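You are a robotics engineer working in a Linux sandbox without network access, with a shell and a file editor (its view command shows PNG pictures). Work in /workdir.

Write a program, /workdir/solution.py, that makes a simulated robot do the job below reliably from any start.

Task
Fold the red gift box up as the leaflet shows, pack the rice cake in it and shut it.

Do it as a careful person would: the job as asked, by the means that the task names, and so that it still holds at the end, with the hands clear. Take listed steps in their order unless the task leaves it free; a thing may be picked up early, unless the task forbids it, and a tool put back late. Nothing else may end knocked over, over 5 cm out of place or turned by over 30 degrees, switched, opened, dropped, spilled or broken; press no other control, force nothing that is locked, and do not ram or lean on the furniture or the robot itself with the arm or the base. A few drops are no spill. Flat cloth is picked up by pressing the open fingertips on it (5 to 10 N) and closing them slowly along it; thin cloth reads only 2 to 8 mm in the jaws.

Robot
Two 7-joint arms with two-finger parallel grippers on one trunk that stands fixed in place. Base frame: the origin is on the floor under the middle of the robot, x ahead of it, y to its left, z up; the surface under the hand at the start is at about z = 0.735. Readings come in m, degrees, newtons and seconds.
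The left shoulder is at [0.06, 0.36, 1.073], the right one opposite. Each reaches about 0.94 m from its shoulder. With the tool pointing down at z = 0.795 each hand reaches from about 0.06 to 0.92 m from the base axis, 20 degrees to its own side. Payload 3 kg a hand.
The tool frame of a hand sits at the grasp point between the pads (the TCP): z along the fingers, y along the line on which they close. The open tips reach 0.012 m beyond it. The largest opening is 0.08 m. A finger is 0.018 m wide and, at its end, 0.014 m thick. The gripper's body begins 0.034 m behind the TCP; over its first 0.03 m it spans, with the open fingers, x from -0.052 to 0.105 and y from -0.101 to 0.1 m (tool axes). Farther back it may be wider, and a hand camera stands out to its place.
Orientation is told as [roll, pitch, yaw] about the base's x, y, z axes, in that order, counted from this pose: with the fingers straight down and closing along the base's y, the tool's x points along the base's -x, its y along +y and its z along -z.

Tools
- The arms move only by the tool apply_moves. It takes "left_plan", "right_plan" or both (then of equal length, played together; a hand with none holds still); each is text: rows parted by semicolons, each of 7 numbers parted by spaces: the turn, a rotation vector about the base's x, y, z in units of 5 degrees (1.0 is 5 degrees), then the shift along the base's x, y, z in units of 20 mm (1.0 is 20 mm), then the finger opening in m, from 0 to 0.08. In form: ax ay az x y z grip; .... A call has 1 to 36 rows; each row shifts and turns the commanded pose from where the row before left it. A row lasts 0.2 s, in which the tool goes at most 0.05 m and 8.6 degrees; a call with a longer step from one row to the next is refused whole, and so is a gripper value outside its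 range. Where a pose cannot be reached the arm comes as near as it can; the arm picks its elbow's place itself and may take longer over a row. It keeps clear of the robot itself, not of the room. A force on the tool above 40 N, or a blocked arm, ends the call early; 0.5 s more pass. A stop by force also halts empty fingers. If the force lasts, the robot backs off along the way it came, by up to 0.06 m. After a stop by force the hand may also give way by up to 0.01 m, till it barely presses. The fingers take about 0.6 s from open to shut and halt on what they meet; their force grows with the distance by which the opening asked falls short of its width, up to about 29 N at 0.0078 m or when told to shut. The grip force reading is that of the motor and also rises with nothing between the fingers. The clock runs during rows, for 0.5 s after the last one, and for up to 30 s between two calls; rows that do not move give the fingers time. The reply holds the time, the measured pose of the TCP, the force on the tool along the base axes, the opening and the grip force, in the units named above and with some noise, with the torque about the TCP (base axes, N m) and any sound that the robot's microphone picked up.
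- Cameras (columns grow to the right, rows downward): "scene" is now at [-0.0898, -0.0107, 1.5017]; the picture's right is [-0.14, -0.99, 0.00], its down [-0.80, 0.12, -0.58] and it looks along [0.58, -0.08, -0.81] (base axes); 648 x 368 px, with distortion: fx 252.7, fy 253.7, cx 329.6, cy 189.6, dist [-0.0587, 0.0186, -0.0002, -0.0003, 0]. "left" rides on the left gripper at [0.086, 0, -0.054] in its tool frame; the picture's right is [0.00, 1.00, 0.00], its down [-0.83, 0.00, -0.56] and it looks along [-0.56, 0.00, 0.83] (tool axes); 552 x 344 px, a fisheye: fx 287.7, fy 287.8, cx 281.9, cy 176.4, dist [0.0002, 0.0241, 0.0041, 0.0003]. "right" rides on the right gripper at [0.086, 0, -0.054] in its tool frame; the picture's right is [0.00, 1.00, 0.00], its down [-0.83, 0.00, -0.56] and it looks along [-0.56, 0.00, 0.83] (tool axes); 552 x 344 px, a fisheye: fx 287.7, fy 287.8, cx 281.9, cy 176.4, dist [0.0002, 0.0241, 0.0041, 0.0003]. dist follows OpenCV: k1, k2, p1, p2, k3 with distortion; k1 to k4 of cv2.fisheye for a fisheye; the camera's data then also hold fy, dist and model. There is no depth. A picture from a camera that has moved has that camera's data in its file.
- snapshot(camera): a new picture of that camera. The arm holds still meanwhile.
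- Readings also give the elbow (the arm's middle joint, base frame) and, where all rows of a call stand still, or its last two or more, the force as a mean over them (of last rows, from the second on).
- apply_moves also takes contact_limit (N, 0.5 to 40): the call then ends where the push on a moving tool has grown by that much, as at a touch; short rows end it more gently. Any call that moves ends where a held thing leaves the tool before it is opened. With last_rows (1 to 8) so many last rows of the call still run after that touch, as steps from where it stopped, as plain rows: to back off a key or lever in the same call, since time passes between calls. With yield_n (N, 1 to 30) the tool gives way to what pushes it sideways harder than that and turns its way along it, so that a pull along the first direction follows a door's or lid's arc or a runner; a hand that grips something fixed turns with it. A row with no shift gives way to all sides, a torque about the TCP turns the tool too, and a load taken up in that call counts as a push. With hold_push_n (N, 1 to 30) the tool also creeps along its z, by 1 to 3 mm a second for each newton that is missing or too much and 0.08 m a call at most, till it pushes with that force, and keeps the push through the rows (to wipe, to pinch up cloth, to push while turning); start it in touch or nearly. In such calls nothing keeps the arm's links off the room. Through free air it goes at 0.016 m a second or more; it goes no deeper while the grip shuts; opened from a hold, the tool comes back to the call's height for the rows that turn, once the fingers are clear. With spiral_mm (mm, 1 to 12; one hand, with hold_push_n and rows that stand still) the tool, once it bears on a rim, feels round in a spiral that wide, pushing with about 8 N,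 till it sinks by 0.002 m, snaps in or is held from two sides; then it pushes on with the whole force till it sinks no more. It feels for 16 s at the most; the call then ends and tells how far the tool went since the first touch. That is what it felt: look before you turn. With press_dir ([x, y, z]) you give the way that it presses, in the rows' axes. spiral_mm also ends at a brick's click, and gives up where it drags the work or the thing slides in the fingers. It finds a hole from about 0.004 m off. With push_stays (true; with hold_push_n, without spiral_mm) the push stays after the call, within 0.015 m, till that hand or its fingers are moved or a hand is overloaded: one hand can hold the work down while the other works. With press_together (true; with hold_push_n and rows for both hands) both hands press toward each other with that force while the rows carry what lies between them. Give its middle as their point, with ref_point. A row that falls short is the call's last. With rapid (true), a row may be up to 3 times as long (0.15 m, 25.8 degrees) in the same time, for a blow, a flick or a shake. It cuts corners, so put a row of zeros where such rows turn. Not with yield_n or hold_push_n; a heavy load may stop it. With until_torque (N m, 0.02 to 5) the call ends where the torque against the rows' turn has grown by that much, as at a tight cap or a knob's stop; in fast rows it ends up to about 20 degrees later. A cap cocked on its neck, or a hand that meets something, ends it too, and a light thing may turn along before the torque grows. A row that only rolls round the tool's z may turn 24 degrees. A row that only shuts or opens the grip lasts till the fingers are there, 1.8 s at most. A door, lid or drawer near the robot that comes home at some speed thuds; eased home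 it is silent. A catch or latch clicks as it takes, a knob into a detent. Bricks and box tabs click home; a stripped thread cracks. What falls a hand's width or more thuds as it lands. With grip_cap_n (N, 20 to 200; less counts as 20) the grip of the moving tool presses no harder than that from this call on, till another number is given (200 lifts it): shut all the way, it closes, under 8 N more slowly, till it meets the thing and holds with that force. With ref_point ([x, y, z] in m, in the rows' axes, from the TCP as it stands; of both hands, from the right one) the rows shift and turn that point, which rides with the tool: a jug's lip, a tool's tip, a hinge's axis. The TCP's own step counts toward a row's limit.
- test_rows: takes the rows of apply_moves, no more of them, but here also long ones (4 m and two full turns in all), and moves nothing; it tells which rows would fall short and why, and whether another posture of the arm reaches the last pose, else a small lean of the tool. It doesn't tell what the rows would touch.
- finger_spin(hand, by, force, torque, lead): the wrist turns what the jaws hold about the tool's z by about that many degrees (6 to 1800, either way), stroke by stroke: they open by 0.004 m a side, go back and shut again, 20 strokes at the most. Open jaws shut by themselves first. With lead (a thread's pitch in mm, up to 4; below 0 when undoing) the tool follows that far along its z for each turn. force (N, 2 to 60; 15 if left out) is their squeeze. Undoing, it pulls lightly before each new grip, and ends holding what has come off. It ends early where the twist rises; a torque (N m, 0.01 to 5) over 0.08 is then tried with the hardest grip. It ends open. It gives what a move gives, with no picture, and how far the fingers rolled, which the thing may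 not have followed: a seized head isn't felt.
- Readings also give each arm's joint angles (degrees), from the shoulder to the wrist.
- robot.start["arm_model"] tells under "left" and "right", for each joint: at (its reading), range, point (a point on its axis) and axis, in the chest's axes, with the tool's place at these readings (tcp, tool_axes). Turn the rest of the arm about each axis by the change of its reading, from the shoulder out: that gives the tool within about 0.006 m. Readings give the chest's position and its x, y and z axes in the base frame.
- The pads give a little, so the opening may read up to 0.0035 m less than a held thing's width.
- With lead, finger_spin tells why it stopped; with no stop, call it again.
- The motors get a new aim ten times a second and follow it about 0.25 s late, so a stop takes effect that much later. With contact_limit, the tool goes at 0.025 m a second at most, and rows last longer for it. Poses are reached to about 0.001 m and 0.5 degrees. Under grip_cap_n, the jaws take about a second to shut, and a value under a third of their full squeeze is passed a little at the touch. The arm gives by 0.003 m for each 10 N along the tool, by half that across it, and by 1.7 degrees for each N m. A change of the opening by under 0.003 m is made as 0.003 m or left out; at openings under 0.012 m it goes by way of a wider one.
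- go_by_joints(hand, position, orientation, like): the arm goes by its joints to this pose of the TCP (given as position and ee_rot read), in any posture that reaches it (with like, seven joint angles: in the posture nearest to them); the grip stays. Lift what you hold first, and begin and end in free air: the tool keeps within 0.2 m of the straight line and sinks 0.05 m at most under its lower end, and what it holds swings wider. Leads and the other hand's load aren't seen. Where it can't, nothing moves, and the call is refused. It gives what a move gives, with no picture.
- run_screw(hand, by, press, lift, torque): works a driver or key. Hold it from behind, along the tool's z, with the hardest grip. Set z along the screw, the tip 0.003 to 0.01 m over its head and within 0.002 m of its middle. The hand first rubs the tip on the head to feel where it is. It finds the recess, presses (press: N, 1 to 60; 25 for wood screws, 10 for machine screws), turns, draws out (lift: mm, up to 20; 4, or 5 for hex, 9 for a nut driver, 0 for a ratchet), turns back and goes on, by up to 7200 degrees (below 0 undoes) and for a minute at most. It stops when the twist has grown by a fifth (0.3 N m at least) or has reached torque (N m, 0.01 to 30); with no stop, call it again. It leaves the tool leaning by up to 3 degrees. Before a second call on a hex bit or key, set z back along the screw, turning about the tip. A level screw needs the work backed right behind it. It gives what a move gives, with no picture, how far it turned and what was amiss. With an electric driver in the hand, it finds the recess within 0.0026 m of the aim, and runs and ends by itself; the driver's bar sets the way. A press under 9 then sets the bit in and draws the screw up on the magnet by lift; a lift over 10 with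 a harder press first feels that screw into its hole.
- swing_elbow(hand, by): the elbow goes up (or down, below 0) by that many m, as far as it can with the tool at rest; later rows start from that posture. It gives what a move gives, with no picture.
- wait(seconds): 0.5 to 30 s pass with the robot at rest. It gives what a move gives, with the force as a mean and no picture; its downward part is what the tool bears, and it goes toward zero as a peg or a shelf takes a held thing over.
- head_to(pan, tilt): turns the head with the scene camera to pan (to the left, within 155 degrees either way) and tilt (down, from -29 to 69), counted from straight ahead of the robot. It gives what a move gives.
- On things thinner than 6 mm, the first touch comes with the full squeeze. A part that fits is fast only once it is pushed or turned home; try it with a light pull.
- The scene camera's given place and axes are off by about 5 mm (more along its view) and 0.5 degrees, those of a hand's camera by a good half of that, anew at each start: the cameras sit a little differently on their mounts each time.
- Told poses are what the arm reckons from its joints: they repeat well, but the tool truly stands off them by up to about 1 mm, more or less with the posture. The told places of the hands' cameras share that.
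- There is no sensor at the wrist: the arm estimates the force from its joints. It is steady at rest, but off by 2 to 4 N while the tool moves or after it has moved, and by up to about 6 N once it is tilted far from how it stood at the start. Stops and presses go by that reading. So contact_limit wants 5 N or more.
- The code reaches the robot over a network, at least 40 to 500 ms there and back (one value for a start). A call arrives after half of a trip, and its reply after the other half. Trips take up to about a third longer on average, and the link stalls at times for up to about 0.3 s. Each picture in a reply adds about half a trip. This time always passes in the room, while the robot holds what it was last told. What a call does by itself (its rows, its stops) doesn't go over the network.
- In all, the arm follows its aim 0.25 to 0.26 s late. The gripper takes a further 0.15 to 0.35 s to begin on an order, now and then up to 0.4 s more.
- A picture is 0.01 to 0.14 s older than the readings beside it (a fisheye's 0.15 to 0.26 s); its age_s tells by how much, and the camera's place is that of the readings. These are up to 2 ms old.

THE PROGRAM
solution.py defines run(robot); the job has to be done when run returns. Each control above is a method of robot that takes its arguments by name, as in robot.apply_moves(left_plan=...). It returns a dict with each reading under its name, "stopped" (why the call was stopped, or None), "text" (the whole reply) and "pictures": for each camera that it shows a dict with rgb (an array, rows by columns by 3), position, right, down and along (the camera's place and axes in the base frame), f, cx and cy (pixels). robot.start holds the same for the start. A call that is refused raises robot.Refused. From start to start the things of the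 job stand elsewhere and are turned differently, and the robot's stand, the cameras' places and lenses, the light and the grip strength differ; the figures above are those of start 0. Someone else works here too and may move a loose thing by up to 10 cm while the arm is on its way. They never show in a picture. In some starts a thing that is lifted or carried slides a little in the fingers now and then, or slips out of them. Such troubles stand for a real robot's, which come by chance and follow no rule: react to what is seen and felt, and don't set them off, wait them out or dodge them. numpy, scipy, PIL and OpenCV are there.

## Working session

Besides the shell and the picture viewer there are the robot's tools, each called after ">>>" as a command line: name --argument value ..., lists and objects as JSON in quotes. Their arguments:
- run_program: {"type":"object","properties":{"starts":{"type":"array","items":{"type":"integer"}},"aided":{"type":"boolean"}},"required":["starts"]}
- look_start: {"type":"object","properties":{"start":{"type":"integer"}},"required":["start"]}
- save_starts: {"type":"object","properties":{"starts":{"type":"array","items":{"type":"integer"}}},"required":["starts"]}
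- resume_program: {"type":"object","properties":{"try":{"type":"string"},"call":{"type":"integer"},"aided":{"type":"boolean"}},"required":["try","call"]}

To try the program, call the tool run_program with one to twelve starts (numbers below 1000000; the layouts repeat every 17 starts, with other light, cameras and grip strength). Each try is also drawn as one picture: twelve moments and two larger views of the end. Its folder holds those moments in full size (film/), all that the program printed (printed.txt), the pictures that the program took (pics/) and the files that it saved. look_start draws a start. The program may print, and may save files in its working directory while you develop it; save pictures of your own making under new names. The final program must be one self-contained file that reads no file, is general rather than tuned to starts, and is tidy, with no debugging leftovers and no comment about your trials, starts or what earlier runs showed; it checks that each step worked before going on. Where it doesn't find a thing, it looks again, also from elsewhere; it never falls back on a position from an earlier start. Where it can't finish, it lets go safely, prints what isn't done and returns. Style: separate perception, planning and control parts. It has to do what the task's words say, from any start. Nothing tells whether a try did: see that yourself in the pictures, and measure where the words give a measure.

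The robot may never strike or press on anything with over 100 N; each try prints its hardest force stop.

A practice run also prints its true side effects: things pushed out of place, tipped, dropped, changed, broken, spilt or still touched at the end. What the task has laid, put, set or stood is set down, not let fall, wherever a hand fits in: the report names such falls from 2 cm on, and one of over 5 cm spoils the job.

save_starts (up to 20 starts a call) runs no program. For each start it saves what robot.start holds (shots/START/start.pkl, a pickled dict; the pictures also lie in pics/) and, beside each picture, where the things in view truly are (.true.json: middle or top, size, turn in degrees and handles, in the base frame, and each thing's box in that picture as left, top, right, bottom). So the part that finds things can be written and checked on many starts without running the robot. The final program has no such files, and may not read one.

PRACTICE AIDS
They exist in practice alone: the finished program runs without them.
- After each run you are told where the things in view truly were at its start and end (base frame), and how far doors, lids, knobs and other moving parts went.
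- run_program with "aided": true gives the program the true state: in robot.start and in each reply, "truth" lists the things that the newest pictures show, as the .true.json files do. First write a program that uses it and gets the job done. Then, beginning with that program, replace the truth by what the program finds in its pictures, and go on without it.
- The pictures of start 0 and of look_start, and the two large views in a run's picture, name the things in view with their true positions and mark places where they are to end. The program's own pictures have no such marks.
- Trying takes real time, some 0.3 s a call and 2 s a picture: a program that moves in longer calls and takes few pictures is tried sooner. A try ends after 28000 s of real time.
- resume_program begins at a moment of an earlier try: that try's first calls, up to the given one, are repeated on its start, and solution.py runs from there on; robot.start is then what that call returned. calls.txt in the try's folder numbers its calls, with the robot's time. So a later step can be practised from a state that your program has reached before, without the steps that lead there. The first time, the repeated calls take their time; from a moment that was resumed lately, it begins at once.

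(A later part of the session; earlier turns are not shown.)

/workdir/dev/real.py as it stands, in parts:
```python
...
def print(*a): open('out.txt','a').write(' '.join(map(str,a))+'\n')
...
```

```bash
cd /workdir; for s in 8 5; do echo == $s; cut -c1-260 runs/034_start$s/out.txt; done
```

```text
== 8
5 slide_forward.4 t=17 d[-43.  -1.] y0 t0 |  | l[-0.  1.  2.] g4 r[ 0.  0. -0.] g4 HOP
9 ease_back_crease.7 t=28 d[2. 0.] y0 t0 | B=11 | l[0. 2. 2.] g24 r[-8. -5. 35.] g76 
10 fold_front_wall.3 t=34 d[5. 1.] y-1 t0 | F=64 B=11 | l[-0.  1.  1.] g24 r[-4. -3. 34.] g76 
15 hold_side_flap.2 t=40 d[0. 0.] y0 t0 | F=64 B=11 | l[ 1.  6. 17.] g46 r[-4. -3. 34.] g76 HOP
17 fold_back_wall.5 t=49 d[-9. -2.] y-2 t0 | F=63 B=61 | l[-5.  3. 18.] g46 r[-1. -0.  0.] g76 
19 take_front_wall.2 t=54 d[1. 1.] y0 t0 | F=62 B=60 | l[-2.  2.  1.] g3 r[-1.  1. -1.] g76 
20 carry.0 t=55 d[ 64. -31.] y0 t0 | F=62 B=58 | l[-2. -0.  2.] g3 r[-0.  1. -1.] g76 
23 fold_ear.5 t=62 d[0. 0.] y0 t0 | F=62 B=51 rbe=70 | l[-1.  1.  2.] g3 r[ 1.  0. -0.] g40 
27 fold_ear.5 t=73 d[0. 0.] y0 t0 | F=62 B=52 rfe=70 | l[-0.  1.  3.] g3 r[1. 0. 0.] g40 HOP HOP right hand out of reach, approached as far as the arm can: row 1
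30 raise_side.6 t=83 d[1. 1.] y0 t0 | F=62 B=52 ro=45 | l[-1.  1.  1.] g3 r[2. 1. 0.] g44 HOP
34 take_lid.2 t=92 d[-1. -0.] y0 t0 | F=62 B=54 | l[-0.  1.  2.] g3 r[ 2. -2.  2.] g3 HOP
35 let_go_front.1 t=95 d[ 0. -1.] y0 t0 | F=62 B=55 | l[-1.  1. -0.] g40 r[ 2. -2.  2.] g3 
40 fold_ear.5 t=105 d[0. 0.] y0 t0 | F=58 B=55 lfe=67 | l[ 1.  1. -0.] g40 r[ 2. -1.  2.] g3 HOP
41 fold_ear.5 t=111 d[-1. -0.] y0 t0 | F=58 B=55 lbe=80 | l[1. 1. 2.] g40 r[ 2. -2.  2.] g3 
42 set_gap.0 t=113 d[-1. -0.] y0 t0 | F=58 B=55 | l[0. 1. 2.] g40 r[ 1. -2.  2.] g30 
45 retake_lid.1 t=115 d[0. 0.] y0 t0 | F=58 B=55 | l[0. 1. 2.] g40 r[ 1. -1.  2.] g3 
48 raise_side.6 t=125 d[0. 0.] y0 t0 | F=58 B=55 lo=46 | l[1. 1. 0.] g44 r[ 3. -2.  2.] g3 HOP
49 swing_lid.0 t=127 d[-4.  1.] y0 t1 | F=58 B=80 Lid=4 | l[1. 2. 1.] g44 r[4. 1. 1.] g3 
53 bar_side.4 t=135 d[12. -1.] y-2 t0 | F=86 B=87 Lid=-0 lfe=90 lbe=90 lo=90 lt=19 li=13 | l[-6.  3.  5.] g0 r[ 7. -3.  2.] g3 
54 bar_side.5 t=136 d[12.  0.] y-2 t0 | F=85 B=88 lt=47 ro=19 | l[-4.  1.  8.] g0 r[ 6. -1.  0.] g3 
55 bar_side.7 t=138 d[14.  0.] y-2 t0 | F=86 B=88 lt=91 li=1 ro=17 | l[-3. 10. 16.] g0 r[ 7. -3.  0.] g3 
58 let_go_lid.1 t=142 d[ 0. -1.] y0 t0 | F=86 B=83 | l[-1.  5. 14.] g0 r[ 3. -0.  1.] g40 
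60 roll_side.0 t=146 d[ 0. -2.] y0 t0 | F=86 B=83 ro=21 | l[-1.  3. 14.] g0 r[2. 1. 1.] g64 
61 roll_side.1 t=148 d[3. 5.] y1 t0 | F=84 B=83 rfe=87 rbe=87 ro=77 rt=15 ri=7 | l[-2.  3. 14.] g0 r[ 2. -1.  0.] g64 
62 roll_side.2 t=150 d[4. 5.] y1 t0 | F=84 B=83 rfe=90 rbe=90 ro=90 rt=83 ri=13 | l[-1.  3. 13.] g0 r[2. 0. 2.] g64 
63 roll_side.4 t=152 d[4. 5.] y1 t0 | F=84 B=83 rt=92 ri=54 | l[-1.  4. 15.] g0 r[-0.  2.  1.] g48 
64 latch_side.4 t=156 d[ 4. -0.] y1 t0 | F=87 B=86 lo=87 lt=98 rt=88 ri=93 | l[ 0.  2. 13.] g0 r[ 0. -1. -1.] g10 heard: click
66 leave_side.1 t=160 d[ 4. -0.] y1 t0 | F=88 B=86 | l[-0.  1. 13.] g0 r[ 2.  1. -0.] g30 HOP
69 take_lid.2 t=167 d[ 4. -0.] y1 t0 | F=88 B=86 Lid=-7 | l[-0.  0. 13.] g0 r[0. 1. 2.] g3 
70 lift_bar.1 t=170 d[ 1. -1.] y0 t6 | F=88 B=87 Lid=-2 lfe=83 lo=47 lt=58 | l[-0.  0.  0.] g0 r[ 2. -1.  1.] g3 
73 roll_side.2 t=177 d[2. 0.] y1 t4 | F=88 B=87 Lid=-4 lfe=89 lo=87 lt=96 li=8 | l[-1.  2.  2.] g64 r[ 2. -0.  1.] g3 
74 roll_side.4 t=179 d[6. 1.] y1 t0 | F=88 B=87 Lid=-8 lt=98 li=42 | l[-0. -0.  1.] g48 r[2. 0. 2.] g3 
75 latch_side.4 t=183 d[ 7. -0.] y0 t0 | F=88 B=87 lo=90 lt=72 li=108 | l[-1.  3.  1.] g9 r[ 3. -2.  3.] g3 
79 set_gap.0 t=185 d[0. 0.] y1 t0 | F=88 B=88 | l[1. 2. 2.] g9 r[ 3. -3.  3.] g3 
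81 set_lid.0 t=189 d[ 1. -1.] y1 t1 | F=88 B=83 Lid=-52 | l[0. 1. 4.] g9 r[ 1. -5.  4.] g3 HOP
82 set_lid.1 t=191 d[ 1. -1.] y1 t0 | F=88 B=84 Lid=-27 | l[2. 1. 4.] g9 r[-0. -1.  5.] g3 
83 leave_side.1 t=193 d[ 2. -1.] y1 t6 | F=89 B=89 lt=81 li=98 | l[ 0. -0.  1.] g30 r[ 2. -0.  7.] g3 heard: click
86 take_cake.5 t=202 d[ 410. -152.] y66 t7 | F=89 B=89 | l[-0.  1. -2.] g37 r[1. 2. 6.] g3 
88 lay_cake.2 t=208 d[3. 0.] y0 t0 | F=88 B=87 Lid=-31 | l[ 4.  4. 15.] g36 r[-1. -1.  7.] g3 
89 lay_cake.3 t=210 d[0. 0.] y0 t0 | F=86 B=87 | l[ 3. -0.  6.] g51 r[-2. -0.  7.] g3 
90 lay_cake.4 t=211 d[1. 0.] y0 t3 | F=89 B=88 Lid=-28 | l[0. 1. 1.] g52 r[ 0. -1.  6.] g3 
93 stop_in_front.2 t=214 d[0. 0.] y0 t3 | F=89 B=88 | l[-1.  2.  2.] g0 r[ 1. -1.  6.] g3 
95 set_lid.0 t=217 d[5. 2.] y-2 t1 | F=89 B=91 Lid=-1 | l[0. 2. 2.] g0 r[ 4. -0.  0.] g3 HOP
96 set_lid.1 t=219 d[6. 1.] y-1 t2 | F=89 B=91 Lid=22 | l[-0.  3.  2.] g0 r[3. 1. 0.] g3 
97 set_lid.2 t=220 d[7. 1.] y-1 t0 | F=89 B=91 Lid=1 | l[-1.  2.  2.] g0 r[ 2.  0. -0.] g3 
102 fold_wing.5 t=232 d[1. 1.] y-1 t1 | F=89 B=91 | l[1. 3. 2.] g60 r[ 2. -0. -0.] g3 HOP
103 fold_tuck.3 t=238 d[-4. -1.] y1 t0 | F=89 B=90 T=131 rw=2 | l[-1.  3.  6.] g76 r[ 2. -0. -3.] g3 
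104 fold_tuck.4 t=239 d[-3. -0.] y1 t0 | F=89 B=90 T=103 | l[-1. -0.  3.] g76 r[ 2.  0. -2.] g3 
107 let_go_lid.1 t=241 d[0. 0.] y-1 t0 | F=89 B=90 Lid=2 lw=77 | l[-1.  1.  2.] g76 r[4. 1. 1.] g40 
110 fold_wing.5 t=254 d[14. 30.] y-27 t0 | F=89 B=90 Lid=10 T=93 | l[1. 1. 2.] g76 r[ 3. -0.  1.] g60 HOP
113 lower_lid.0 t=257 d[ 7. 25.] y-6 t0 | F=89 B=91 Lid=17 | l[ 1. -0.  2.] g76 r[3. 1. 1.] g60 
115 lower_lid.0 t=259 d[ 7. 25.] y-6 t0 | F=89 B=91 Lid=21 T=98 lw=81 | l[1. 0. 2.] g76 r[3. 1. 1.] g60 
117 lower_lid.0 t=261 d[ 7. 25.] y-6 t0 | F=89 B=91 Lid=9 T=74 lw=77 | l[1. 2. 2.] g76 r[3. 1. 1.] g60 
119 lower_lid.0 t=263 d[ 7. 25.] y-6 t0 | F=89 B=91 Lid=18 T=71 lw=79 | l[ 0.  2. 10.] g76 r[3. 1. 1.] g60 
== 5
5 slide_forward.4 t=16 d[-43.  -0.] y0 t0 |  | l[0. 0. 1.] g4 r[-0.  0. -0.] g4 HOP
9 ease_back_crease.7 t=27 d[2. 1.] y0 t0 | B=11 | l[1. 1. 0.] g24 r[-13.  -5.  32.] g76 
10 fold_front_wall.3 t=33 d[6. 2.] y-1 t0 | F=62 B=11 | l[ 1. -1.  0.] g24 r[-5. -2. 30.] g76 
15 hold_side_flap.2 t=38 d[0. 0.] y0 t0 | F=62 B=11 | l[-2.  3. 16.] g46 r[-4. -2. 29.] g76 HOP
17 fold_back_wall.5 t=47 d[-6. -1.] y-2 t0 | F=62 B=62 | l[-4.  1. 16.] g46 r[-2. -0. -1.] g76 
19 take_front_wall.2 t=51 d[0. 0.] y0 t0 | F=61 B=61 | l[1. 1. 2.] g3 r[-1. -1. -0.] g76 
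20 carry.0 t=52 d[ 32. -30.] y0 t0 | F=61 B=61 | l[0. 1. 0.] g3 r[-1. -2. -0.] g76 
23 fold_ear.5 t=58 d[1. 1.] y0 t1 | F=61 B=55 rbe=69 | l[1. 0. 2.] g3 r[-0. -1.  0.] g40 
26 fold_ear.5 t=67 d[1. 1.] y0 t1 | F=61 B=55 rfe=72 | l[0. 1. 1.] g3 r[-1. -1.  0.] g40 HOP
27 raise_side.6 t=74 d[-0.  1.] y0 t1 | F=61 B=55 ro=45 | l[1. 1. 1.] g3 r[-2.  1. -0.] g44 
31 take_lid.2 t=82 d[ 0. -1.] y0 t0 | F=61 B=59 | l[-1. -0.  1.] g3 r[-3. -0. -2.] g3 HOP
32 let_go_front.1 t=85 d[-1. -1.] y0 t0 | F=61 B=58 | l[-0. -1. -0.] g40 r[-2.  0. -1.] g3 
37 fold_ear.5 t=94 d[-1. -1.] y0 t0 | F=56 B=58 lfe=67 | l[ 1. -1. -0.] g40 r[-3. -1. -1.] g3 HOP
38 fold_ear.5 t=100 d[-1. -2.] y1 t0 | F=56 B=58 lbe=78 | l[ 0. -1.  0.] g40 r[-3.  0. -1.] g3 
39 set_gap.0 t=101 d[-1. -2.] y1 t0 | F=56 B=58 | l[-1. -1. -0.] g40 r[-3.  0. -1.] g30 
42 retake_lid.1 t=103 d[-2.  0.] y0 t0 | F=56 B=58 | l[-1. -1. -0.] g40 r[-3.  1. -1.] g3 
45 raise_side.6 t=112 d[-2. -1.] y0 t0 | F=56 B=58 lo=45 | l[-1. -1. -0.] g44 r[-1.  0. -1.] g3 HOP
46 swing_lid.0 t=114 d[-7. -1.] y0 t1 | F=56 B=80 Lid=4 ro=35 | l[-1.  1.  0.] g44 r[-2.  2.  1.] g3 
50 bar_side.4 t=122 d[14. -1.] y-2 t0 | F=80 B=88 Lid=-1 lfe=90 lbe=90 lo=90 lt=17 li=13 | l[-5.  3.  2.] g0 r[ 1. -3.  1.] g3 
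51 bar_side.5 t=123 d[14.  0.] y-2 t0 | F=82 B=88 lt=45 ro=15 | l[-1.  0.  4.] g0 r[ 0. -1.  1.] g3 
52 bar_side.7 t=125 d[15.  0.] y-2 t0 | F=84 B=88 lt=90 li=1 | l[-2.  8. 14.] g0 r[ 1. -2. -1.] g3 
55 let_go_lid.1 t=128 d[ 0. -1.] y0 t0 | F=84 B=86 | l[-1.  5. 14.] g0 r[-1.  1. -1.] g40 
58 roll_side.0 t=133 d[ 0. -2.] y0 t0 | F=84 B=83 ro=28 | l[-1.  1. 12.] g0 r[-1.  0. -0.] g64 HOP
59 roll_side.1 t=135 d[2. 0.] y1 t0 | F=83 B=83 rfe=88 rbe=88 ro=83 rt=7 ri=7 | l[ 1.  4. 13.] g0 r[-3. -2. -1.] g64 
60 roll_side.2 t=138 d[2. 0.] y1 t0 | F=83 B=83 rfe=90 rbe=90 ro=90 rt=82 ri=14 | l[ 1.  4. 14.] g0 r[-3. -0.  2.] g64 
61 roll_side.4 t=140 d[2. 0.] y1 t0 | F=83 B=83 ro=88 rt=92 ri=50 | l[ 2.  3. 14.] g0 r[-2.  2. -1.] g48 
62 latch_side.4 t=144 d[ 1. -1.] y1 t0 | F=86 B=86 rt=86 ri=94 | l[ 1.  2. 13.] g0 r[-2. -1. -2.] g10 heard: click
63 leave_side.1 t=146 d[ 1. -1.] y1 t0 | F=87 B=86 | l[ 1. -0. 13.] g0 r[-2. -0. -2.] g30 
66 take_lid.2 t=153 d[ 3. -1.] y2 t0 | F=87 B=86 Lid=-6 rw=2 | l[-0.  0. 13.] g0 r[-3.  2. -1.] g3 
67 lift_bar.1 t=155 d[0. 0.] y1 t6 | F=87 B=87 Lid=-2 lfe=83 lo=47 lt=53 | l[0. 0. 0.] g0 r[-1.  1. -1.] g3 
70 roll_side.2 t=162 d[3. 0.] y0 t4 | F=88 B=87 Lid=-4 lfe=90 lo=90 lt=95 li=7 | l[-1.  0.  2.] g64 r[-1.  1. -1.] g3 
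71 roll_side.4 t=164 d[7. 0.] y-1 t0 | F=88 B=87 Lid=-8 lt=98 li=42 | l[-1. -1. -1.] g48 r[-0.  2.  1.] g3 
72 latch_side.4 t=165 d[6. 0.] y-1 t2 | F=88 B=87 Lid=-6 lt=78 li=88 | l[-1. -1.  0.] g24 r[-3.  1.  1.] g3  TROUBLE stopped in row 3 (left hand): the held thing left the tool; the commanded pose is now the measured one
76 set_gap.0 t=167 d[ 1. -2.] y1 t2 | F=88 B=88 lt=69 li=111 | l[-2.  4. -0.] g9 r[-1. -1.  0.] g3 
78 set_lid.0 t=170 d[ 2. -1.] y1 t3 | F=88 B=84 Lid=-53 | l[-1.  4.  2.] g9 r[-4. -2.  1.] g3 HOP
79 set_lid.1 t=172 d[ 2. -1.] y1 t2 | F=88 B=84 Lid=-27 | l[1. 3. 1.] g9 r[-2. -1.  2.] g3 
80 leave_side.1 t=173 d[-3. -0.] y0 t12 | F=88 B=87 Lid=-20 lfe=83 lo=48 lt=54 li=63 | l[ 1. -0. -1.] g30 r[-1. -1. -2.] g3 
83 take_cake.5 t=182 d[ 278. -199.] y78 t12 | F=88 B=87 lbe=83 | l[ 0.  0. -2.] g34 r[ 1. -1. -2.] g3  TROUBLE stopped in row 35 (left hand): the held thing left the tool; the commanded pose is now the measured one
85 lay_cake.2 t=186 d[8. 0.] y1 t0 | F=88 B=85 Lid=-31 lbe=81 | l[-0.  7. 19.] g34 r[-4. -1.  1.] g3 
86 lay_cake.3 t=188 d[6. 0.] y1 t0 | F=83 B=85 lfe=79 | l[5. 1. 6.] g51 r[-5. -0.  2.] g3 
87 lay_cake.4 t=189 d[-16.   1.] y2 t21 | F=82 B=84 Lid=-10 lfe=76 lbe=79 lo=43 | l[ 5. -2. -2.] g52 r[-6.  2.  0.] g3 
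90 stop_in_front.2 t=192 d[40.  5.] y-7 t0 | F=6 B=89 Lid=-33 lfe=66 rfe=72 rbe=83 rw=-3 ro=38 rt=47 ri=55 | l[-4.  1.  2.] g0 r[ 2. -1. 10.] g3 
91 set_lid.0 t=193 d[36.  6.] y-6 t3 | F=3 B=93 Lid=-21 rbe=87 | l[-4. -1.  2.] g0 r[3. 0. 1.] g3 
92 set_lid.1 t=195 d[35.  7.] y-5 t9 | F=8 B=93 Lid=-2 | l[-2. -0.  4.] g0 r[1. 3. 1.] g3 
93 set_lid.2 t=196 d[36.  6.] y-6 t3 | F=3 B=93 Lid=-20 | l[-3. -1.  2.] g0 r[-1.  1.  2.] g3 
98 fold_wing.5 t=207 d[-26.  -2.] y3 t4 | B=72 Lid=-1 rbe=69 rw=-0 | l[-3. -0.  0.] g60 r[-2.  0. -1.] g3 HOP
99 fold_tuck.3 t=212 d[-34. -16.] y8 t1 | B=77 Lid=-3 T=-41 rw=3 | l[5. 2. 9.] g76 r[-6. -0. -7.] g3 
100 fold_tuck.4 t=214 d[-32. -15.] y6 t2 | B=74 Lid=0 T=-22 | l[ 1. -1.  2.] g76 r[-2.  2. -3.] g3 
103 let_go_lid.1 t=216 d[-2.  0.] y0 t0 | B=72 T=-16 lw=73 rw=1 | l[ 1. -1. -1.] g76 r[-1.  2. -2.] g40 
105 fold_wing.5 t=226 d[-14.   1.] y2 t0 | F=24 B=68 | l[ 0. -0. -0.] g76 r[-1.  1. -1.] g60 
108 lower_lid.0 t=231 d[-78. -12.] y6 t0 | F=24 B=62 Lid=-2 | l[ 1. -1. -0.] g76 r[-1.  0. -0.] g60 
110 lower_lid.0 t=232 d[-104.  -19.] y8 t0 | F=24 B=58 | l[-0.  0. -1.] g76 r[-1.  0. -1.] g60 
112 lower_lid.0 t=234 d[-118.  -21.] y8 t0 | F=24 B=57 Lid=-4 | l[-0.  1.  0.] g76 r[-1.  0. -0.] g60 
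114 lower_lid.0 t=236 d[-140.  -27.] y9 t4 | F=24 B=56 | l[0. 0. 1.] g76 r[-1.  0. -1.] g60 
```

```bash
cd /workdir; for s in 12 16; do echo == $s; cut -c1-260 runs/034_start$s/out.txt | tail -n +14; done
```

```text
== 12
34 fold_ear.5 t=95 d[ 0. -1.] y1 t0 | F=57 B=57 lbe=80 | l[ 2. -2.  0.] g40 r[-2. -1. -1.] g3 
35 set_gap.0 t=96 d[ 0. -1.] y1 t0 | F=57 B=57 | l[ 2. -1.  0.] g40 r[-2. -1. -1.] g30 
38 retake_lid.1 t=98 d[-1. -1.] y0 t0 | F=57 B=57 | l[ 2. -2.  1.] g40 r[-2. -2.  1.] g3 
41 raise_side.6 t=107 d[-1. -2.] y0 t0 | F=57 B=57 lo=45 | l[ 2. -1.  1.] g44 r[-0.  0.  2.] g3 HOP
42 swing_lid.0 t=109 d[-6. -1.] y0 t0 | F=57 B=80 Lid=4 ro=35 | l[ 2. -1.  1.] g44 r[-0.  1.  0.] g3 
46 bar_side.4 t=117 d[12. -1.] y-2 t0 | F=84 B=87 Lid=-0 lfe=90 lbe=90 lo=90 lt=18 li=13 rbe=72 | l[-4.  0.  4.] g0 r[ 2. -3.  2.] g3 
47 bar_side.5 t=118 d[12.  0.] y-2 t0 | F=84 B=87 lt=46 ro=21 | l[-1.  2.  7.] g0 r[ 1. -2. -0.] g3 
48 bar_side.7 t=120 d[14. -1.] y-2 t0 | F=85 B=88 lt=90 li=1 | l[-3.  9. 17.] g0 r[ 3. -1.  1.] g3 
51 let_go_lid.1 t=122 d[0. 0.] y0 t0 | F=85 B=83 rbe=70 | l[-0.  5. 16.] g0 r[-1. -0.  0.] g40 
53 roll_side.0 t=126 d[ 1. -1.] y0 t0 | F=85 B=83 ro=26 | l[ 0.  1. 15.] g0 r[-1. -0.  1.] g64 
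54 roll_side.1 t=128 d[2. 1.] y1 t0 | F=85 B=83 rfe=88 rbe=88 ro=83 rt=9 ri=7 | l[-0.  2. 15.] g0 r[ 0. -0. -1.] g64 
55 roll_side.2 t=131 d[2. 1.] y1 t0 | F=85 B=83 rfe=90 rbe=90 ro=90 rt=83 ri=14 | l[ 0.  2. 16.] g0 r[-1.  1.  1.] g64 
56 roll_side.4 t=133 d[2. 1.] y1 t0 | F=85 B=83 rt=92 ri=51 | l[ 1.  1. 15.] g0 r[-1.  1.  2.] g48 
57 latch_side.4 t=135 d[3. 0.] y0 t0 | F=84 B=81 lt=86 li=6 rt=79 ri=102 | l[ 0. -2.  3.] g0 r[-0. -1.  0.] g10  TROUBLE stopped in row 8 (right hand): the force on the tool passed its limit at 40 N (the readings are from after the stop); the commanded pose is
== 16
37 fold_ear.5 t=99 d[-1. -1.] y1 t1 | F=57 B=56 lbe=80 | l[-0.  2.  0.] g40 r[ 2. -2.  3.] g3 
38 set_gap.0 t=100 d[-1. -1.] y0 t0 | F=57 B=56 | l[-1.  2. -0.] g40 r[ 2. -1.  3.] g30 
41 retake_lid.1 t=102 d[0. 0.] y0 t0 | F=57 B=56 | l[-1.  2.  0.] g40 r[ 2. -1.  2.] g3 
44 raise_side.6 t=111 d[0. 1.] y0 t0 | F=57 B=56 lo=45 | l[1. 0. 0.] g44 r[ 2. -1.  3.] g3 HOP
45 swing_lid.0 t=113 d[-5.  1.] y0 t1 | F=57 B=80 Lid=4 | l[-0.  1.  0.] g44 r[ 3. -2.  3.] g3 
49 bar_side.4 t=121 d[14.  0.] y-2 t0 | F=81 B=87 Lid=0 lfe=90 lbe=90 lo=90 lt=17 li=13 rbe=72 ro=22 | l[-6.  4.  3.] g0 r[ 3. -4.  3.] g3 
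50 bar_side.5 t=122 d[14.  1.] y-2 t0 | F=83 B=87 lt=47 | l[-2.  1.  7.] g0 r[ 3. -3.  3.] g3 
51 bar_side.7 t=124 d[16.  1.] y-2 t0 | F=84 B=88 lt=91 li=2 ro=19 | l[-2. 11. 20.] g0 r[ 3. -4.  0.] g3 
54 let_go_lid.1 t=126 d[ 0. -1.] y0 t0 | F=84 B=83 rbe=70 | l[ 2.  7. 18.] g0 r[ 0. -0.  1.] g40 
56 roll_side.0 t=130 d[ 0. -2.] y0 t0 | F=83 B=83 ro=28 | l[-3.  5. 17.] g0 r[-0. -0.  1.] g64 
57 roll_side.1 t=132 d[ 1. -1.] y0 t0 | F=83 B=83 lfe=92 lbe=92 rfe=88 rbe=88 ro=83 rt=9 ri=9 | l[-1.  5. 17.] g0 r[-0. -2.  0.] g64 
58 roll_side.2 t=134 d[ 1. -1.] y0 t0 | F=83 B=83 rfe=90 rbe=90 ro=90 rt=80 ri=17 | l[-1.  6. 17.] g0 r[ 2. -1.  3.] g64 
59 roll_side.4 t=136 d[ 1. -1.] y0 t0 | F=83 B=83 ro=88 rt=92 ri=48 | l[-0.  4. 16.] g0 r[-1.  2.  2.] g48 
60 latch_side.4 t=140 d[ 1. -1.] y0 t0 | F=83 B=83 rt=70 ri=108 | l[ 0.  4. 16.] g0 r[ 1. -1.  6.] g10 
61 leave_side.1 t=142 d[ 1. -2.] y0 t0 | F=83 B=83 lfe=91 rfe=79 rbe=79 ro=46 rt=49 ri=59 | l[ 0.  3. 16.] g0 r[0. 3. 1.] g30 
65 take_lid.2 t=149 d[ 2. -2.] y0 t0 | F=83 B=83 Lid=-4 | l[-1.  3. 15.] g0 r[-0. -0.  1.] g3 HOP
66 lift_bar.1 t=152 d[-1. -3.] y0 t0 | F=83 B=78 Lid=1 lfe=65 lbe=80 lo=48 lt=53 rfe=70 rbe=74 | l[ 0.  1. -0.] g0 r[ 0. -1.  1.] g3 
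69 roll_side.2 t=158 d[-2. -0.] y0 t0 | F=58 B=76 Lid=2 lfe=85 lbe=92 lo=82 lt=82 li=20 rbe=71 | l[-1.  2.  3.] g64 r[ 1. -0.  2.] g3 
70 roll_side.4 t=160 d[-1.  1.] y0 t0 | F=58 B=77 lfe=88 lbe=89 lo=88 lt=80 li=63 | l[ 0. -0.  1.] g48 r[-1.  0.  0.] g3 
71 latch_side.4 t=164 d[-1. -0.] y0 t0 | F=58 B=77 lo=90 lt=70 li=110 | l[0. 2. 4.] g9 r[ 2. -1.  2.] g3 
75 set_gap.0 t=166 d[0. 0.] y0 t0 | F=58 B=78 ro=41 | l[1. 2. 4.] g9 r[ 1. -1.  3.] g3 
77 set_lid.0 t=170 d[0. 0.] y0 t0 | F=58 B=78 Lid=-46 | l[-0.  1.  3.] g9 r[ 3. -5.  6.] g3 HOP
78 set_lid.1 t=171 d[0. 0.] y0 t0 | F=58 B=78 Lid=-20 | l[-0.  2.  3.] g9 r[ 2. -1.  1.] g3 
79 leave_side.1 t=173 d[-4.  2.] y0 t1 | F=58 B=72 Lid=-16 lfe=65 lo=49 lt=52 li=65 rbe=70 | l[1. 2. 1.] g30 r[3. 0. 3.] g3 
82 take_cake.5 t=180 d[-372.  -61.] y-59 t1 | F=58 B=72 lbe=80 | l[ 2.  1. -3.] g36 r[ 1. -2.  3.] g3 
84 lay_cake.2 t=185 d[-1. -0.] y0 t1 | F=58 B=71 | l[ 0.  1. -2.] g36 r[1. 0. 3.] g3 
85 lay_cake.3 t=186 d[-1. -0.] y0 t1 | F=58 B=72 | l[-0.  1. -0.] g52 r[ 1. -1.  3.] g3 
86 lay_cake.4 t=187 d[-1. -0.] y0 t1 | F=58 B=72 | l[-1.  1. -1.] g52 r[ 2. -1.  2.] g3 
89 stop_in_front.2 t=190 d[22. -1.] y-1 t0 | F=54 B=90 Lid=-30 lo=46 rbe=83 ro=38 | l[-11.   7.  12.] g0 r[ 5. -3.  4.] g3 
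91 set_lid.0 t=193 d[21. -3.] y-2 t4 | F=59 B=93 Lid=6 rbe=87 rw=-6 | l[-11.   8.  12.] g0 r[15. -2. 12.] g5 HOP
93 set_lid.1 t=196 d[21. -4.] y-3 t7 | F=61 B=90 Lid=32 li=66 rbe=83 rw=-13 ro=33 ri=62 | l[-11.   7.  14.] g0 r[10. -4. 13.] g6 HOP
94 set_lid.2 t=197 d[21. -4.] y-3 t3 | F=57 B=93 Lid=8 rbe=87 rw=-4 rt=50 | l[-10.   5.  12.] g0 r[ 7. -8.  8.] g5 
100 fold_wing.5 t=210 d[-36.  -2.] y4 t0 | F=58 B=80 Lid=15 lo=43 rbe=70 rw=-1 ro=36 rt=48 ri=59 | l[ 0. -0. -1.] g60 r[-2.  1.  1.] g3 HOP HOP
103 fold_tuck.3 t=220 d[-31.  -6.] y12 t0 | F=62 B=86 Lid=18 T=3 rbe=77 | l[ 4. -0.  5.] g76 r[-3.  0.  5.] g6 HOP left hand out of reach, approached as far as the arm can: row 1 TROUBLE stopped in row 15 (left hand): the force on the tool passed its limit at 
```

```bash
cd /workdir; cat > dev/lg.py <<'EOF'
import json,sys,numpy as np
run=sys.argv[1]; h=sys.argv[2]; c=h[0]
for l in open(run+'/log.jsonl'):
    r=json.loads(l)
    if r['n'] in map(int,sys.argv[3:]):
        T={t['name']:t for t in r.get('truth',[])}
        A=[T.get('red gift box %s %s'%(h,k),{}).get('now',np.nan) for k in('outer wall','wall top','inner wall')]
        a=np.radians(np.cumsum(A)); off=-(59.1*np.cos(a[0])+6.8*np.cos(a[1])+60.3*np.cos(a[2])); z=1.4+59.1*np.sin(a[0])+6.8*np.sin(a[1])+60.3*np.sin(a[2])
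        print(r['n'],A,'tab off %.2f z %.2f'%(off,z),'gap %.2f grip %.1f'%(r[h+'_finger_gap']*1000,r[h+'_grip_force']),'tipz %.1f'%(r[h+'_position'][2]*1000-744-12.2),r[h+'_force'],r[h+'_ft_torque'],r[h+'_ee_rot'],'tilt',T['red gift box']['tilt'],T['red gift box']['centre'][2],'click' in r['text'])
EOF
python3 dev/lg.py runs/034_start8 right 63 64 66; python3 dev/lg.py runs/034_start5 right 61 62 63;python3 dev/lg.py runs/034_start12 right 56 57;python3 dev/lg.py runs/034_start16 right 59 60; echo; python3 dev/lg.py runs/034_start8 left 74 75 79 81 82 83 86 90;python3 dev/lg.py runs/034_start5 left 71 72 76 78 79;python3 dev/lg.py runs/034_start16 left 70 71 75 77 78; grep -h '"n": 57' runs/034_start12/log.jsonl | python3 -c "
import json,sys
print(json.loads(sys.stdin.read())['text'])"
```

```text
63 [89.5, 92.4, 53.8] tab off 40.26 z 10.46 gap 48.10 grip 0.0 tipz 22.0 [0.1, 2.4, 0.9] [0.01, -0.03, 0.07] [0.0, -0.3, -7.7] tilt 0 0.745 False
64 [89.6, 87.5, 92.9] tab off 6.38 z 0.54 gap 9.60 grip 5.8 tipz 16.6 [0.2, -0.9, -0.8] [0.06, -0.07, 0.16] [-0.3, -0.2, -7.7] tilt 0 0.746 True
66 [89.5, 86.8, 92.5] tab off 7.53 z 0.65 gap 29.60 grip 0.1 tipz 107.8 [1.8, 0.4, -0.5] [0.08, 0.18, -0.02] [-0.2, -0.1, -7.9] tilt 0 0.746 False
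61 [88.3, 92.0, 50.1] tab off 43.48 z 13.98 gap 48.10 grip 0.7 tipz 23.0 [-2.2, 2.3, -1.3] [-0.03, -0.29, 0.13] [0.0, 0.2, -1.9] tilt 0 0.745 False
62 [89.6, 86.2, 94.3] tab off 6.26 z 0.70 gap 9.60 grip 6.1 tipz 17.2 [-2.1, -1.0, -2.0] [0.01, -0.4, 0.07] [-0.2, 0.0, -1.7] tilt 0 0.746 True
63 [89.5, 85.3, 94.0] tab off 7.52 z 0.83 gap 29.60 grip 0.0 tipz 108.8 [-1.6, -0.1, -1.6] [0.01, -0.26, 0.05] [-0.3, -0.1, -1.7] tilt 0 0.745 False
56 [89.2, 92.0, 50.9] tab off 43.01 z 12.77 gap 47.90 grip 0.0 tipz 21.5 [-1.0, 0.8, 2.2] [0.08, -0.02, 0.09] [0.0, -0.2, -2.2] tilt 0 0.745 False
57 [89.9, 78.6, 101.8] tab off 6.24 z 1.56 gap 9.50 grip 6.4 tipz 17.7 [-0.5, -0.6, 0.0] [-0.01, 0.09, -0.14] [-0.5, -0.2, -1.9] tilt 0 0.746 False
59 [88.5, 92.4, 48.5] tab off 44.49 z 14.59 gap 48.10 grip 0.2 tipz 22.7 [-1.2, 2.1, 1.8] [-0.04, -0.21, 0.05] [-0.1, 0.0, -2.0] tilt 0 0.745 False
60 [89.9, 70.2, 108.5] tab off 7.76 z 2.53 gap 10.20 grip 9.2 tipz 17.7 [1.3, -1.5, 6.2] [-0.22, 0.08, 0.14] [0.0, -0.3, -2.0] tilt 0 0.745 False

74 [88.5, 98.1, 42.3] tab off 44.85 z 14.26 gap 47.70 grip 0.5 tipz 22.6 [-0.5, -0.4, 1.3] [0.08, -0.14, 0.13] [-0.1, 0.3, -7.7] tilt 0 0.746 False
75 [90.0, 72.3, 107.9] tab off 6.27 z 2.27 gap 9.20 grip 16.7 tipz 17.9 [-0.2, 3.0, 1.5] [0.18, -0.12, 0.04] [0.1, 0.1, -7.8] tilt 0 0.746 False
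79 [90.0, 72.3, 107.9] tab off 6.27 z 2.27 gap 9.20 grip 30.1 tipz 17.7 [0.8, 2.0, 2.4] [0.21, -0.16, 0.09] [0.2, 0.0, -7.6] tilt 0 0.746 False
81 [90.0, 72.4, 107.8] tab off 6.27 z 2.26 gap 9.20 grip 30.0 tipz 18.1 [0.3, 1.0, 4.4] [0.23, 0.02, 0.42] [0.1, 0.3, -7.1] tilt 1 0.746 False
82 [90.0, 72.4, 107.8] tab off 6.27 z 2.26 gap 9.20 grip 30.0 tipz 17.9 [1.8, 0.5, 3.8] [0.23, -0.02, 0.4] [0.1, 0.0, -7.2] tilt 0 0.746 False
83 [89.6, 80.7, 98.5] tab off 7.55 z 1.36 gap 30.30 grip 0.0 tipz 108.1 [0.0, -0.4, 0.9] [0.17, 0.06, 0.14] [0.1, 0.1, -7.9] tilt 6 0.75 True
86 [89.6, 80.7, 98.5] tab off 7.55 z 1.36 gap 36.60 grip 8.2 tipz 119.9 [0.4, 0.6, -2.1] [0.0, -0.06, -0.07] [-0.1, -0.1, -162.0] tilt 7 0.751 False
90 [89.6, 80.8, 98.4] tab off 7.56 z 1.35 gap 52.20 grip 0.1 tipz 93.0 [0.2, 1.2, 1.4] [0.09, 0.35, 0.08] [20.0, 0.0, -96.1] tilt 3 0.748 False
71 [88.5, 98.0, 42.3] tab off 44.93 z 14.34 gap 48.40 grip 0.7 tipz 23.0 [-0.7, -0.7, -0.8] [-0.03, -0.05, -0.05] [-0.1, -0.2, -1.0] tilt 0 0.746 False
72 [88.7, 77.6, 88.0] tab off 21.58 z 4.04 gap 23.80 grip 1.5 tipz 21.4 [-1.0, -0.7, 0.1] [0.06, -0.05, -0.09] [-0.2, 0.0, -0.9] tilt 2 0.747 False
76 [90.0, 68.8, 111.2] tab off 6.34 z 2.66 gap 9.00 grip 34.3 tipz 21.5 [-1.6, 3.9, -0.2] [0.09, -0.13, -0.23] [-0.1, -0.1, -1.0] tilt 2 0.747 False
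78 [90.0, 68.6, 111.4] tab off 6.33 z 2.68 gap 9.00 grip 33.8 tipz 22.3 [-0.5, 4.3, 2.3] [-0.07, -0.04, 0.1] [-0.2, 0.3, -0.4] tilt 3 0.748 False
79 [90.0, 68.6, 111.5] tab off 6.23 z 2.68 gap 9.30 grip 33.7 tipz 22.0 [1.2, 2.8, 0.7] [0.09, -0.02, 0.13] [-0.2, 0.0, -0.5] tilt 2 0.747 False
70 [88.1, 79.9, 63.3] tab off 42.39 z 14.82 gap 48.30 grip 0.5 tipz 22.8 [0.0, -0.5, 1.2] [0.09, 0.04, -0.03] [-0.1, 0.0, -1.6] tilt 0 0.746 False
71 [90.2, 70.5, 109.6] tab off 6.31 z 2.45 gap 9.30 grip 8.7 tipz 18.0 [0.5, 1.8, 4.2] [-0.07, -0.1, -0.01] [0.1, -0.2, -1.8] tilt 0 0.746 False
75 [90.1, 70.2, 109.9] tab off 6.29 z 2.49 gap 9.20 grip 22.1 tipz 18.1 [0.7, 1.7, 4.5] [-0.07, 0.17, -0.07] [-0.1, -0.2, -1.9] tilt 0 0.746 False
77 [90.0, 69.8, 110.3] tab off 6.28 z 2.55 gap 9.20 grip 22.4 tipz 18.3 [-0.2, 0.9, 3.2] [0.16, 0.05, -0.1] [-0.1, -0.1, -2.0] tilt 0 0.746 False
78 [90.0, 69.7, 110.4] tab off 6.27 z 2.56 gap 9.20 grip 22.2 tipz 18.1 [-0.1, 2.0, 3.2] [0.02, -0.03, -0.05] [-0.1, -0.3, -2.0] tilt 0 0.746 False
time_s: 135.4
left_position: [0.3848, -0.1173, 0.7711]
left_ee_rot: [1.4, -0.2, -89.8]
left_force: [0.3, -1.8, 3.1]
left_ft_torque: [0.12, 0.03, -0.04]
left_finger_gap: 0.0
left_grip_force: 30.9
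left_joint angles: [-6.1, 68.1, 65.1, 113.9, -79.4, 59.5, 10.6]
left_elbow: [0.3721, 0.3181, 1.159]
right_position: [0.4409, -0.2957, 0.7739]
right_ee_rot: [-0.5, -0.2, -1.9]
right_force: [-0.5, -0.6, 0.0]
right_ft_torque: [-0.01, 0.09, -0.14]
right_finger_gap: 0.0095
right_grip_force: 6.4
right_joint angles: [-52.8, 29.8, 48.9, 149.9, -68.9, 24.1, 61.0]
right_elbow: [0.2329, -0.485, 1.3201]
right joints allow a turn about the tool's z of: [110.0, -270.0]
chest position: [0.0003, -0.0001, 1.073]
chest axes: [[1.0, 0.0, -0.0002], [0.0, 1.0, 0.0], [0.0002, 0.0, 1.0]]
head pan, tilt: [-4.5, 53.5]
stops so far: 1, the hardest at 40 N
stopped in row 8 (right hand): the force on the tool passed its limit at 40 N (the readings are from after the stop); the commanded pose is now the measured one
```

```bash
cd /workdir; for r in runs/021* runs/022* runs/024* runs/032*; do echo $r; ls $r/log.jsonl 2>/dev/null; grep -n "latch\|click" $r/out.txt | cut -c1-230; done; ls runs/034_start8/pics | tr '\n' ' '
```

```text
runs/021_start1
runs/021_start1/log.jsonl
runs/022_start1
runs/022_start1/log.jsonl
runs/024_start1
runs/024_start1/log.jsonl
runs/032_start12
runs/032_start12/log.jsonl
27:57 latch_side.4 t=140 d[ 3. -2.] y1 t0 | F=89 B=80 lfe=90 lbe=90 lo=90 lt=81 li=9 rfe=90 rbe=90 ro=90 rt=76 ri=104 | l[-1.  2. 17.] g0 r[-1. -8.  5.] g10 
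runs/032_start16
runs/032_start16/log.jsonl
runs/032_start5
runs/032_start5/log.jsonl
27:65 latch_side.4 t=148 d[ 1. -2.] y1 t0 | F=89 B=71 lfe=90 lbe=90 lo=90 lt=91 rfe=90 rbe=90 ro=90 rt=83 ri=97 | l[-0.  2. 14.] g0 r[-0. -4.  1.] g10 heard: click
33:76 latch_side.4 t=171 d[-0.  2.] y-1 t0 | F=90 B=72 Lid=6 lfe=90 lbe=90 lo=90 lt=80 li=100 rfe=89 rbe=89 rw=-24 ro=90 rt=84 ri=96 | l[-2.  6.  3.] g10 r[-1. -1. 10.] g3 heard: click
runs/032_start8
runs/032_start8/log.jsonl
000_left.json 000_left.png 000_right.json 000_right.png 000_scene.json 000_scene.png 008_left.json 008_left.png 009_right.json 009_right.png 015_left.json 015_left.png 016_right.json 016_right.png 024_right.json 024_right.png 028_left.json 028_left.png 029_right.json 029_right.png 042_right.json 042_right.png 049_left.json 049_left.png 050_right.json 050_right.png 058_left.json 058_left.png 059_right.json 059_right.png 067_scene.json 067_scene.png 068_left.json 068_left.png 069_right.json 069_right.png 074_left.json 074_left.png 075_right.json 075_right.png 077_right.json 077_right.png 087_right.json 087_right.png 092_left.json 092_left.png 093_right.json 093_right.png 098_scene.json 098_scene.png 099_left.json 099_left.png 100_right.json 100_right.png 107_right.json 107_right.png 108_left.json 108_left.png 110_left.json 110_left.png 115_right.json 115_right.png 116_left.json 116_left.png 123_right.json 123_right.png 124_left.json 124_left.png 131_right.json 131_right.png 132_left.json 132_left.png 138_right.json 138_right.png 139_left.json 139_left.png 141_left.json 141_left.png 143_left.json 143_left.png 145_left.json 145_left.png 148_left.json 148_left.png grep: runs/021_start1/out.txt: No such file or directory
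grep: runs/022_start1/out.txt: No such file or directory
grep: runs/024_start1/out.txt: No such file or directory
grep: runs/032_start16/out.txt: No such file or directory
```

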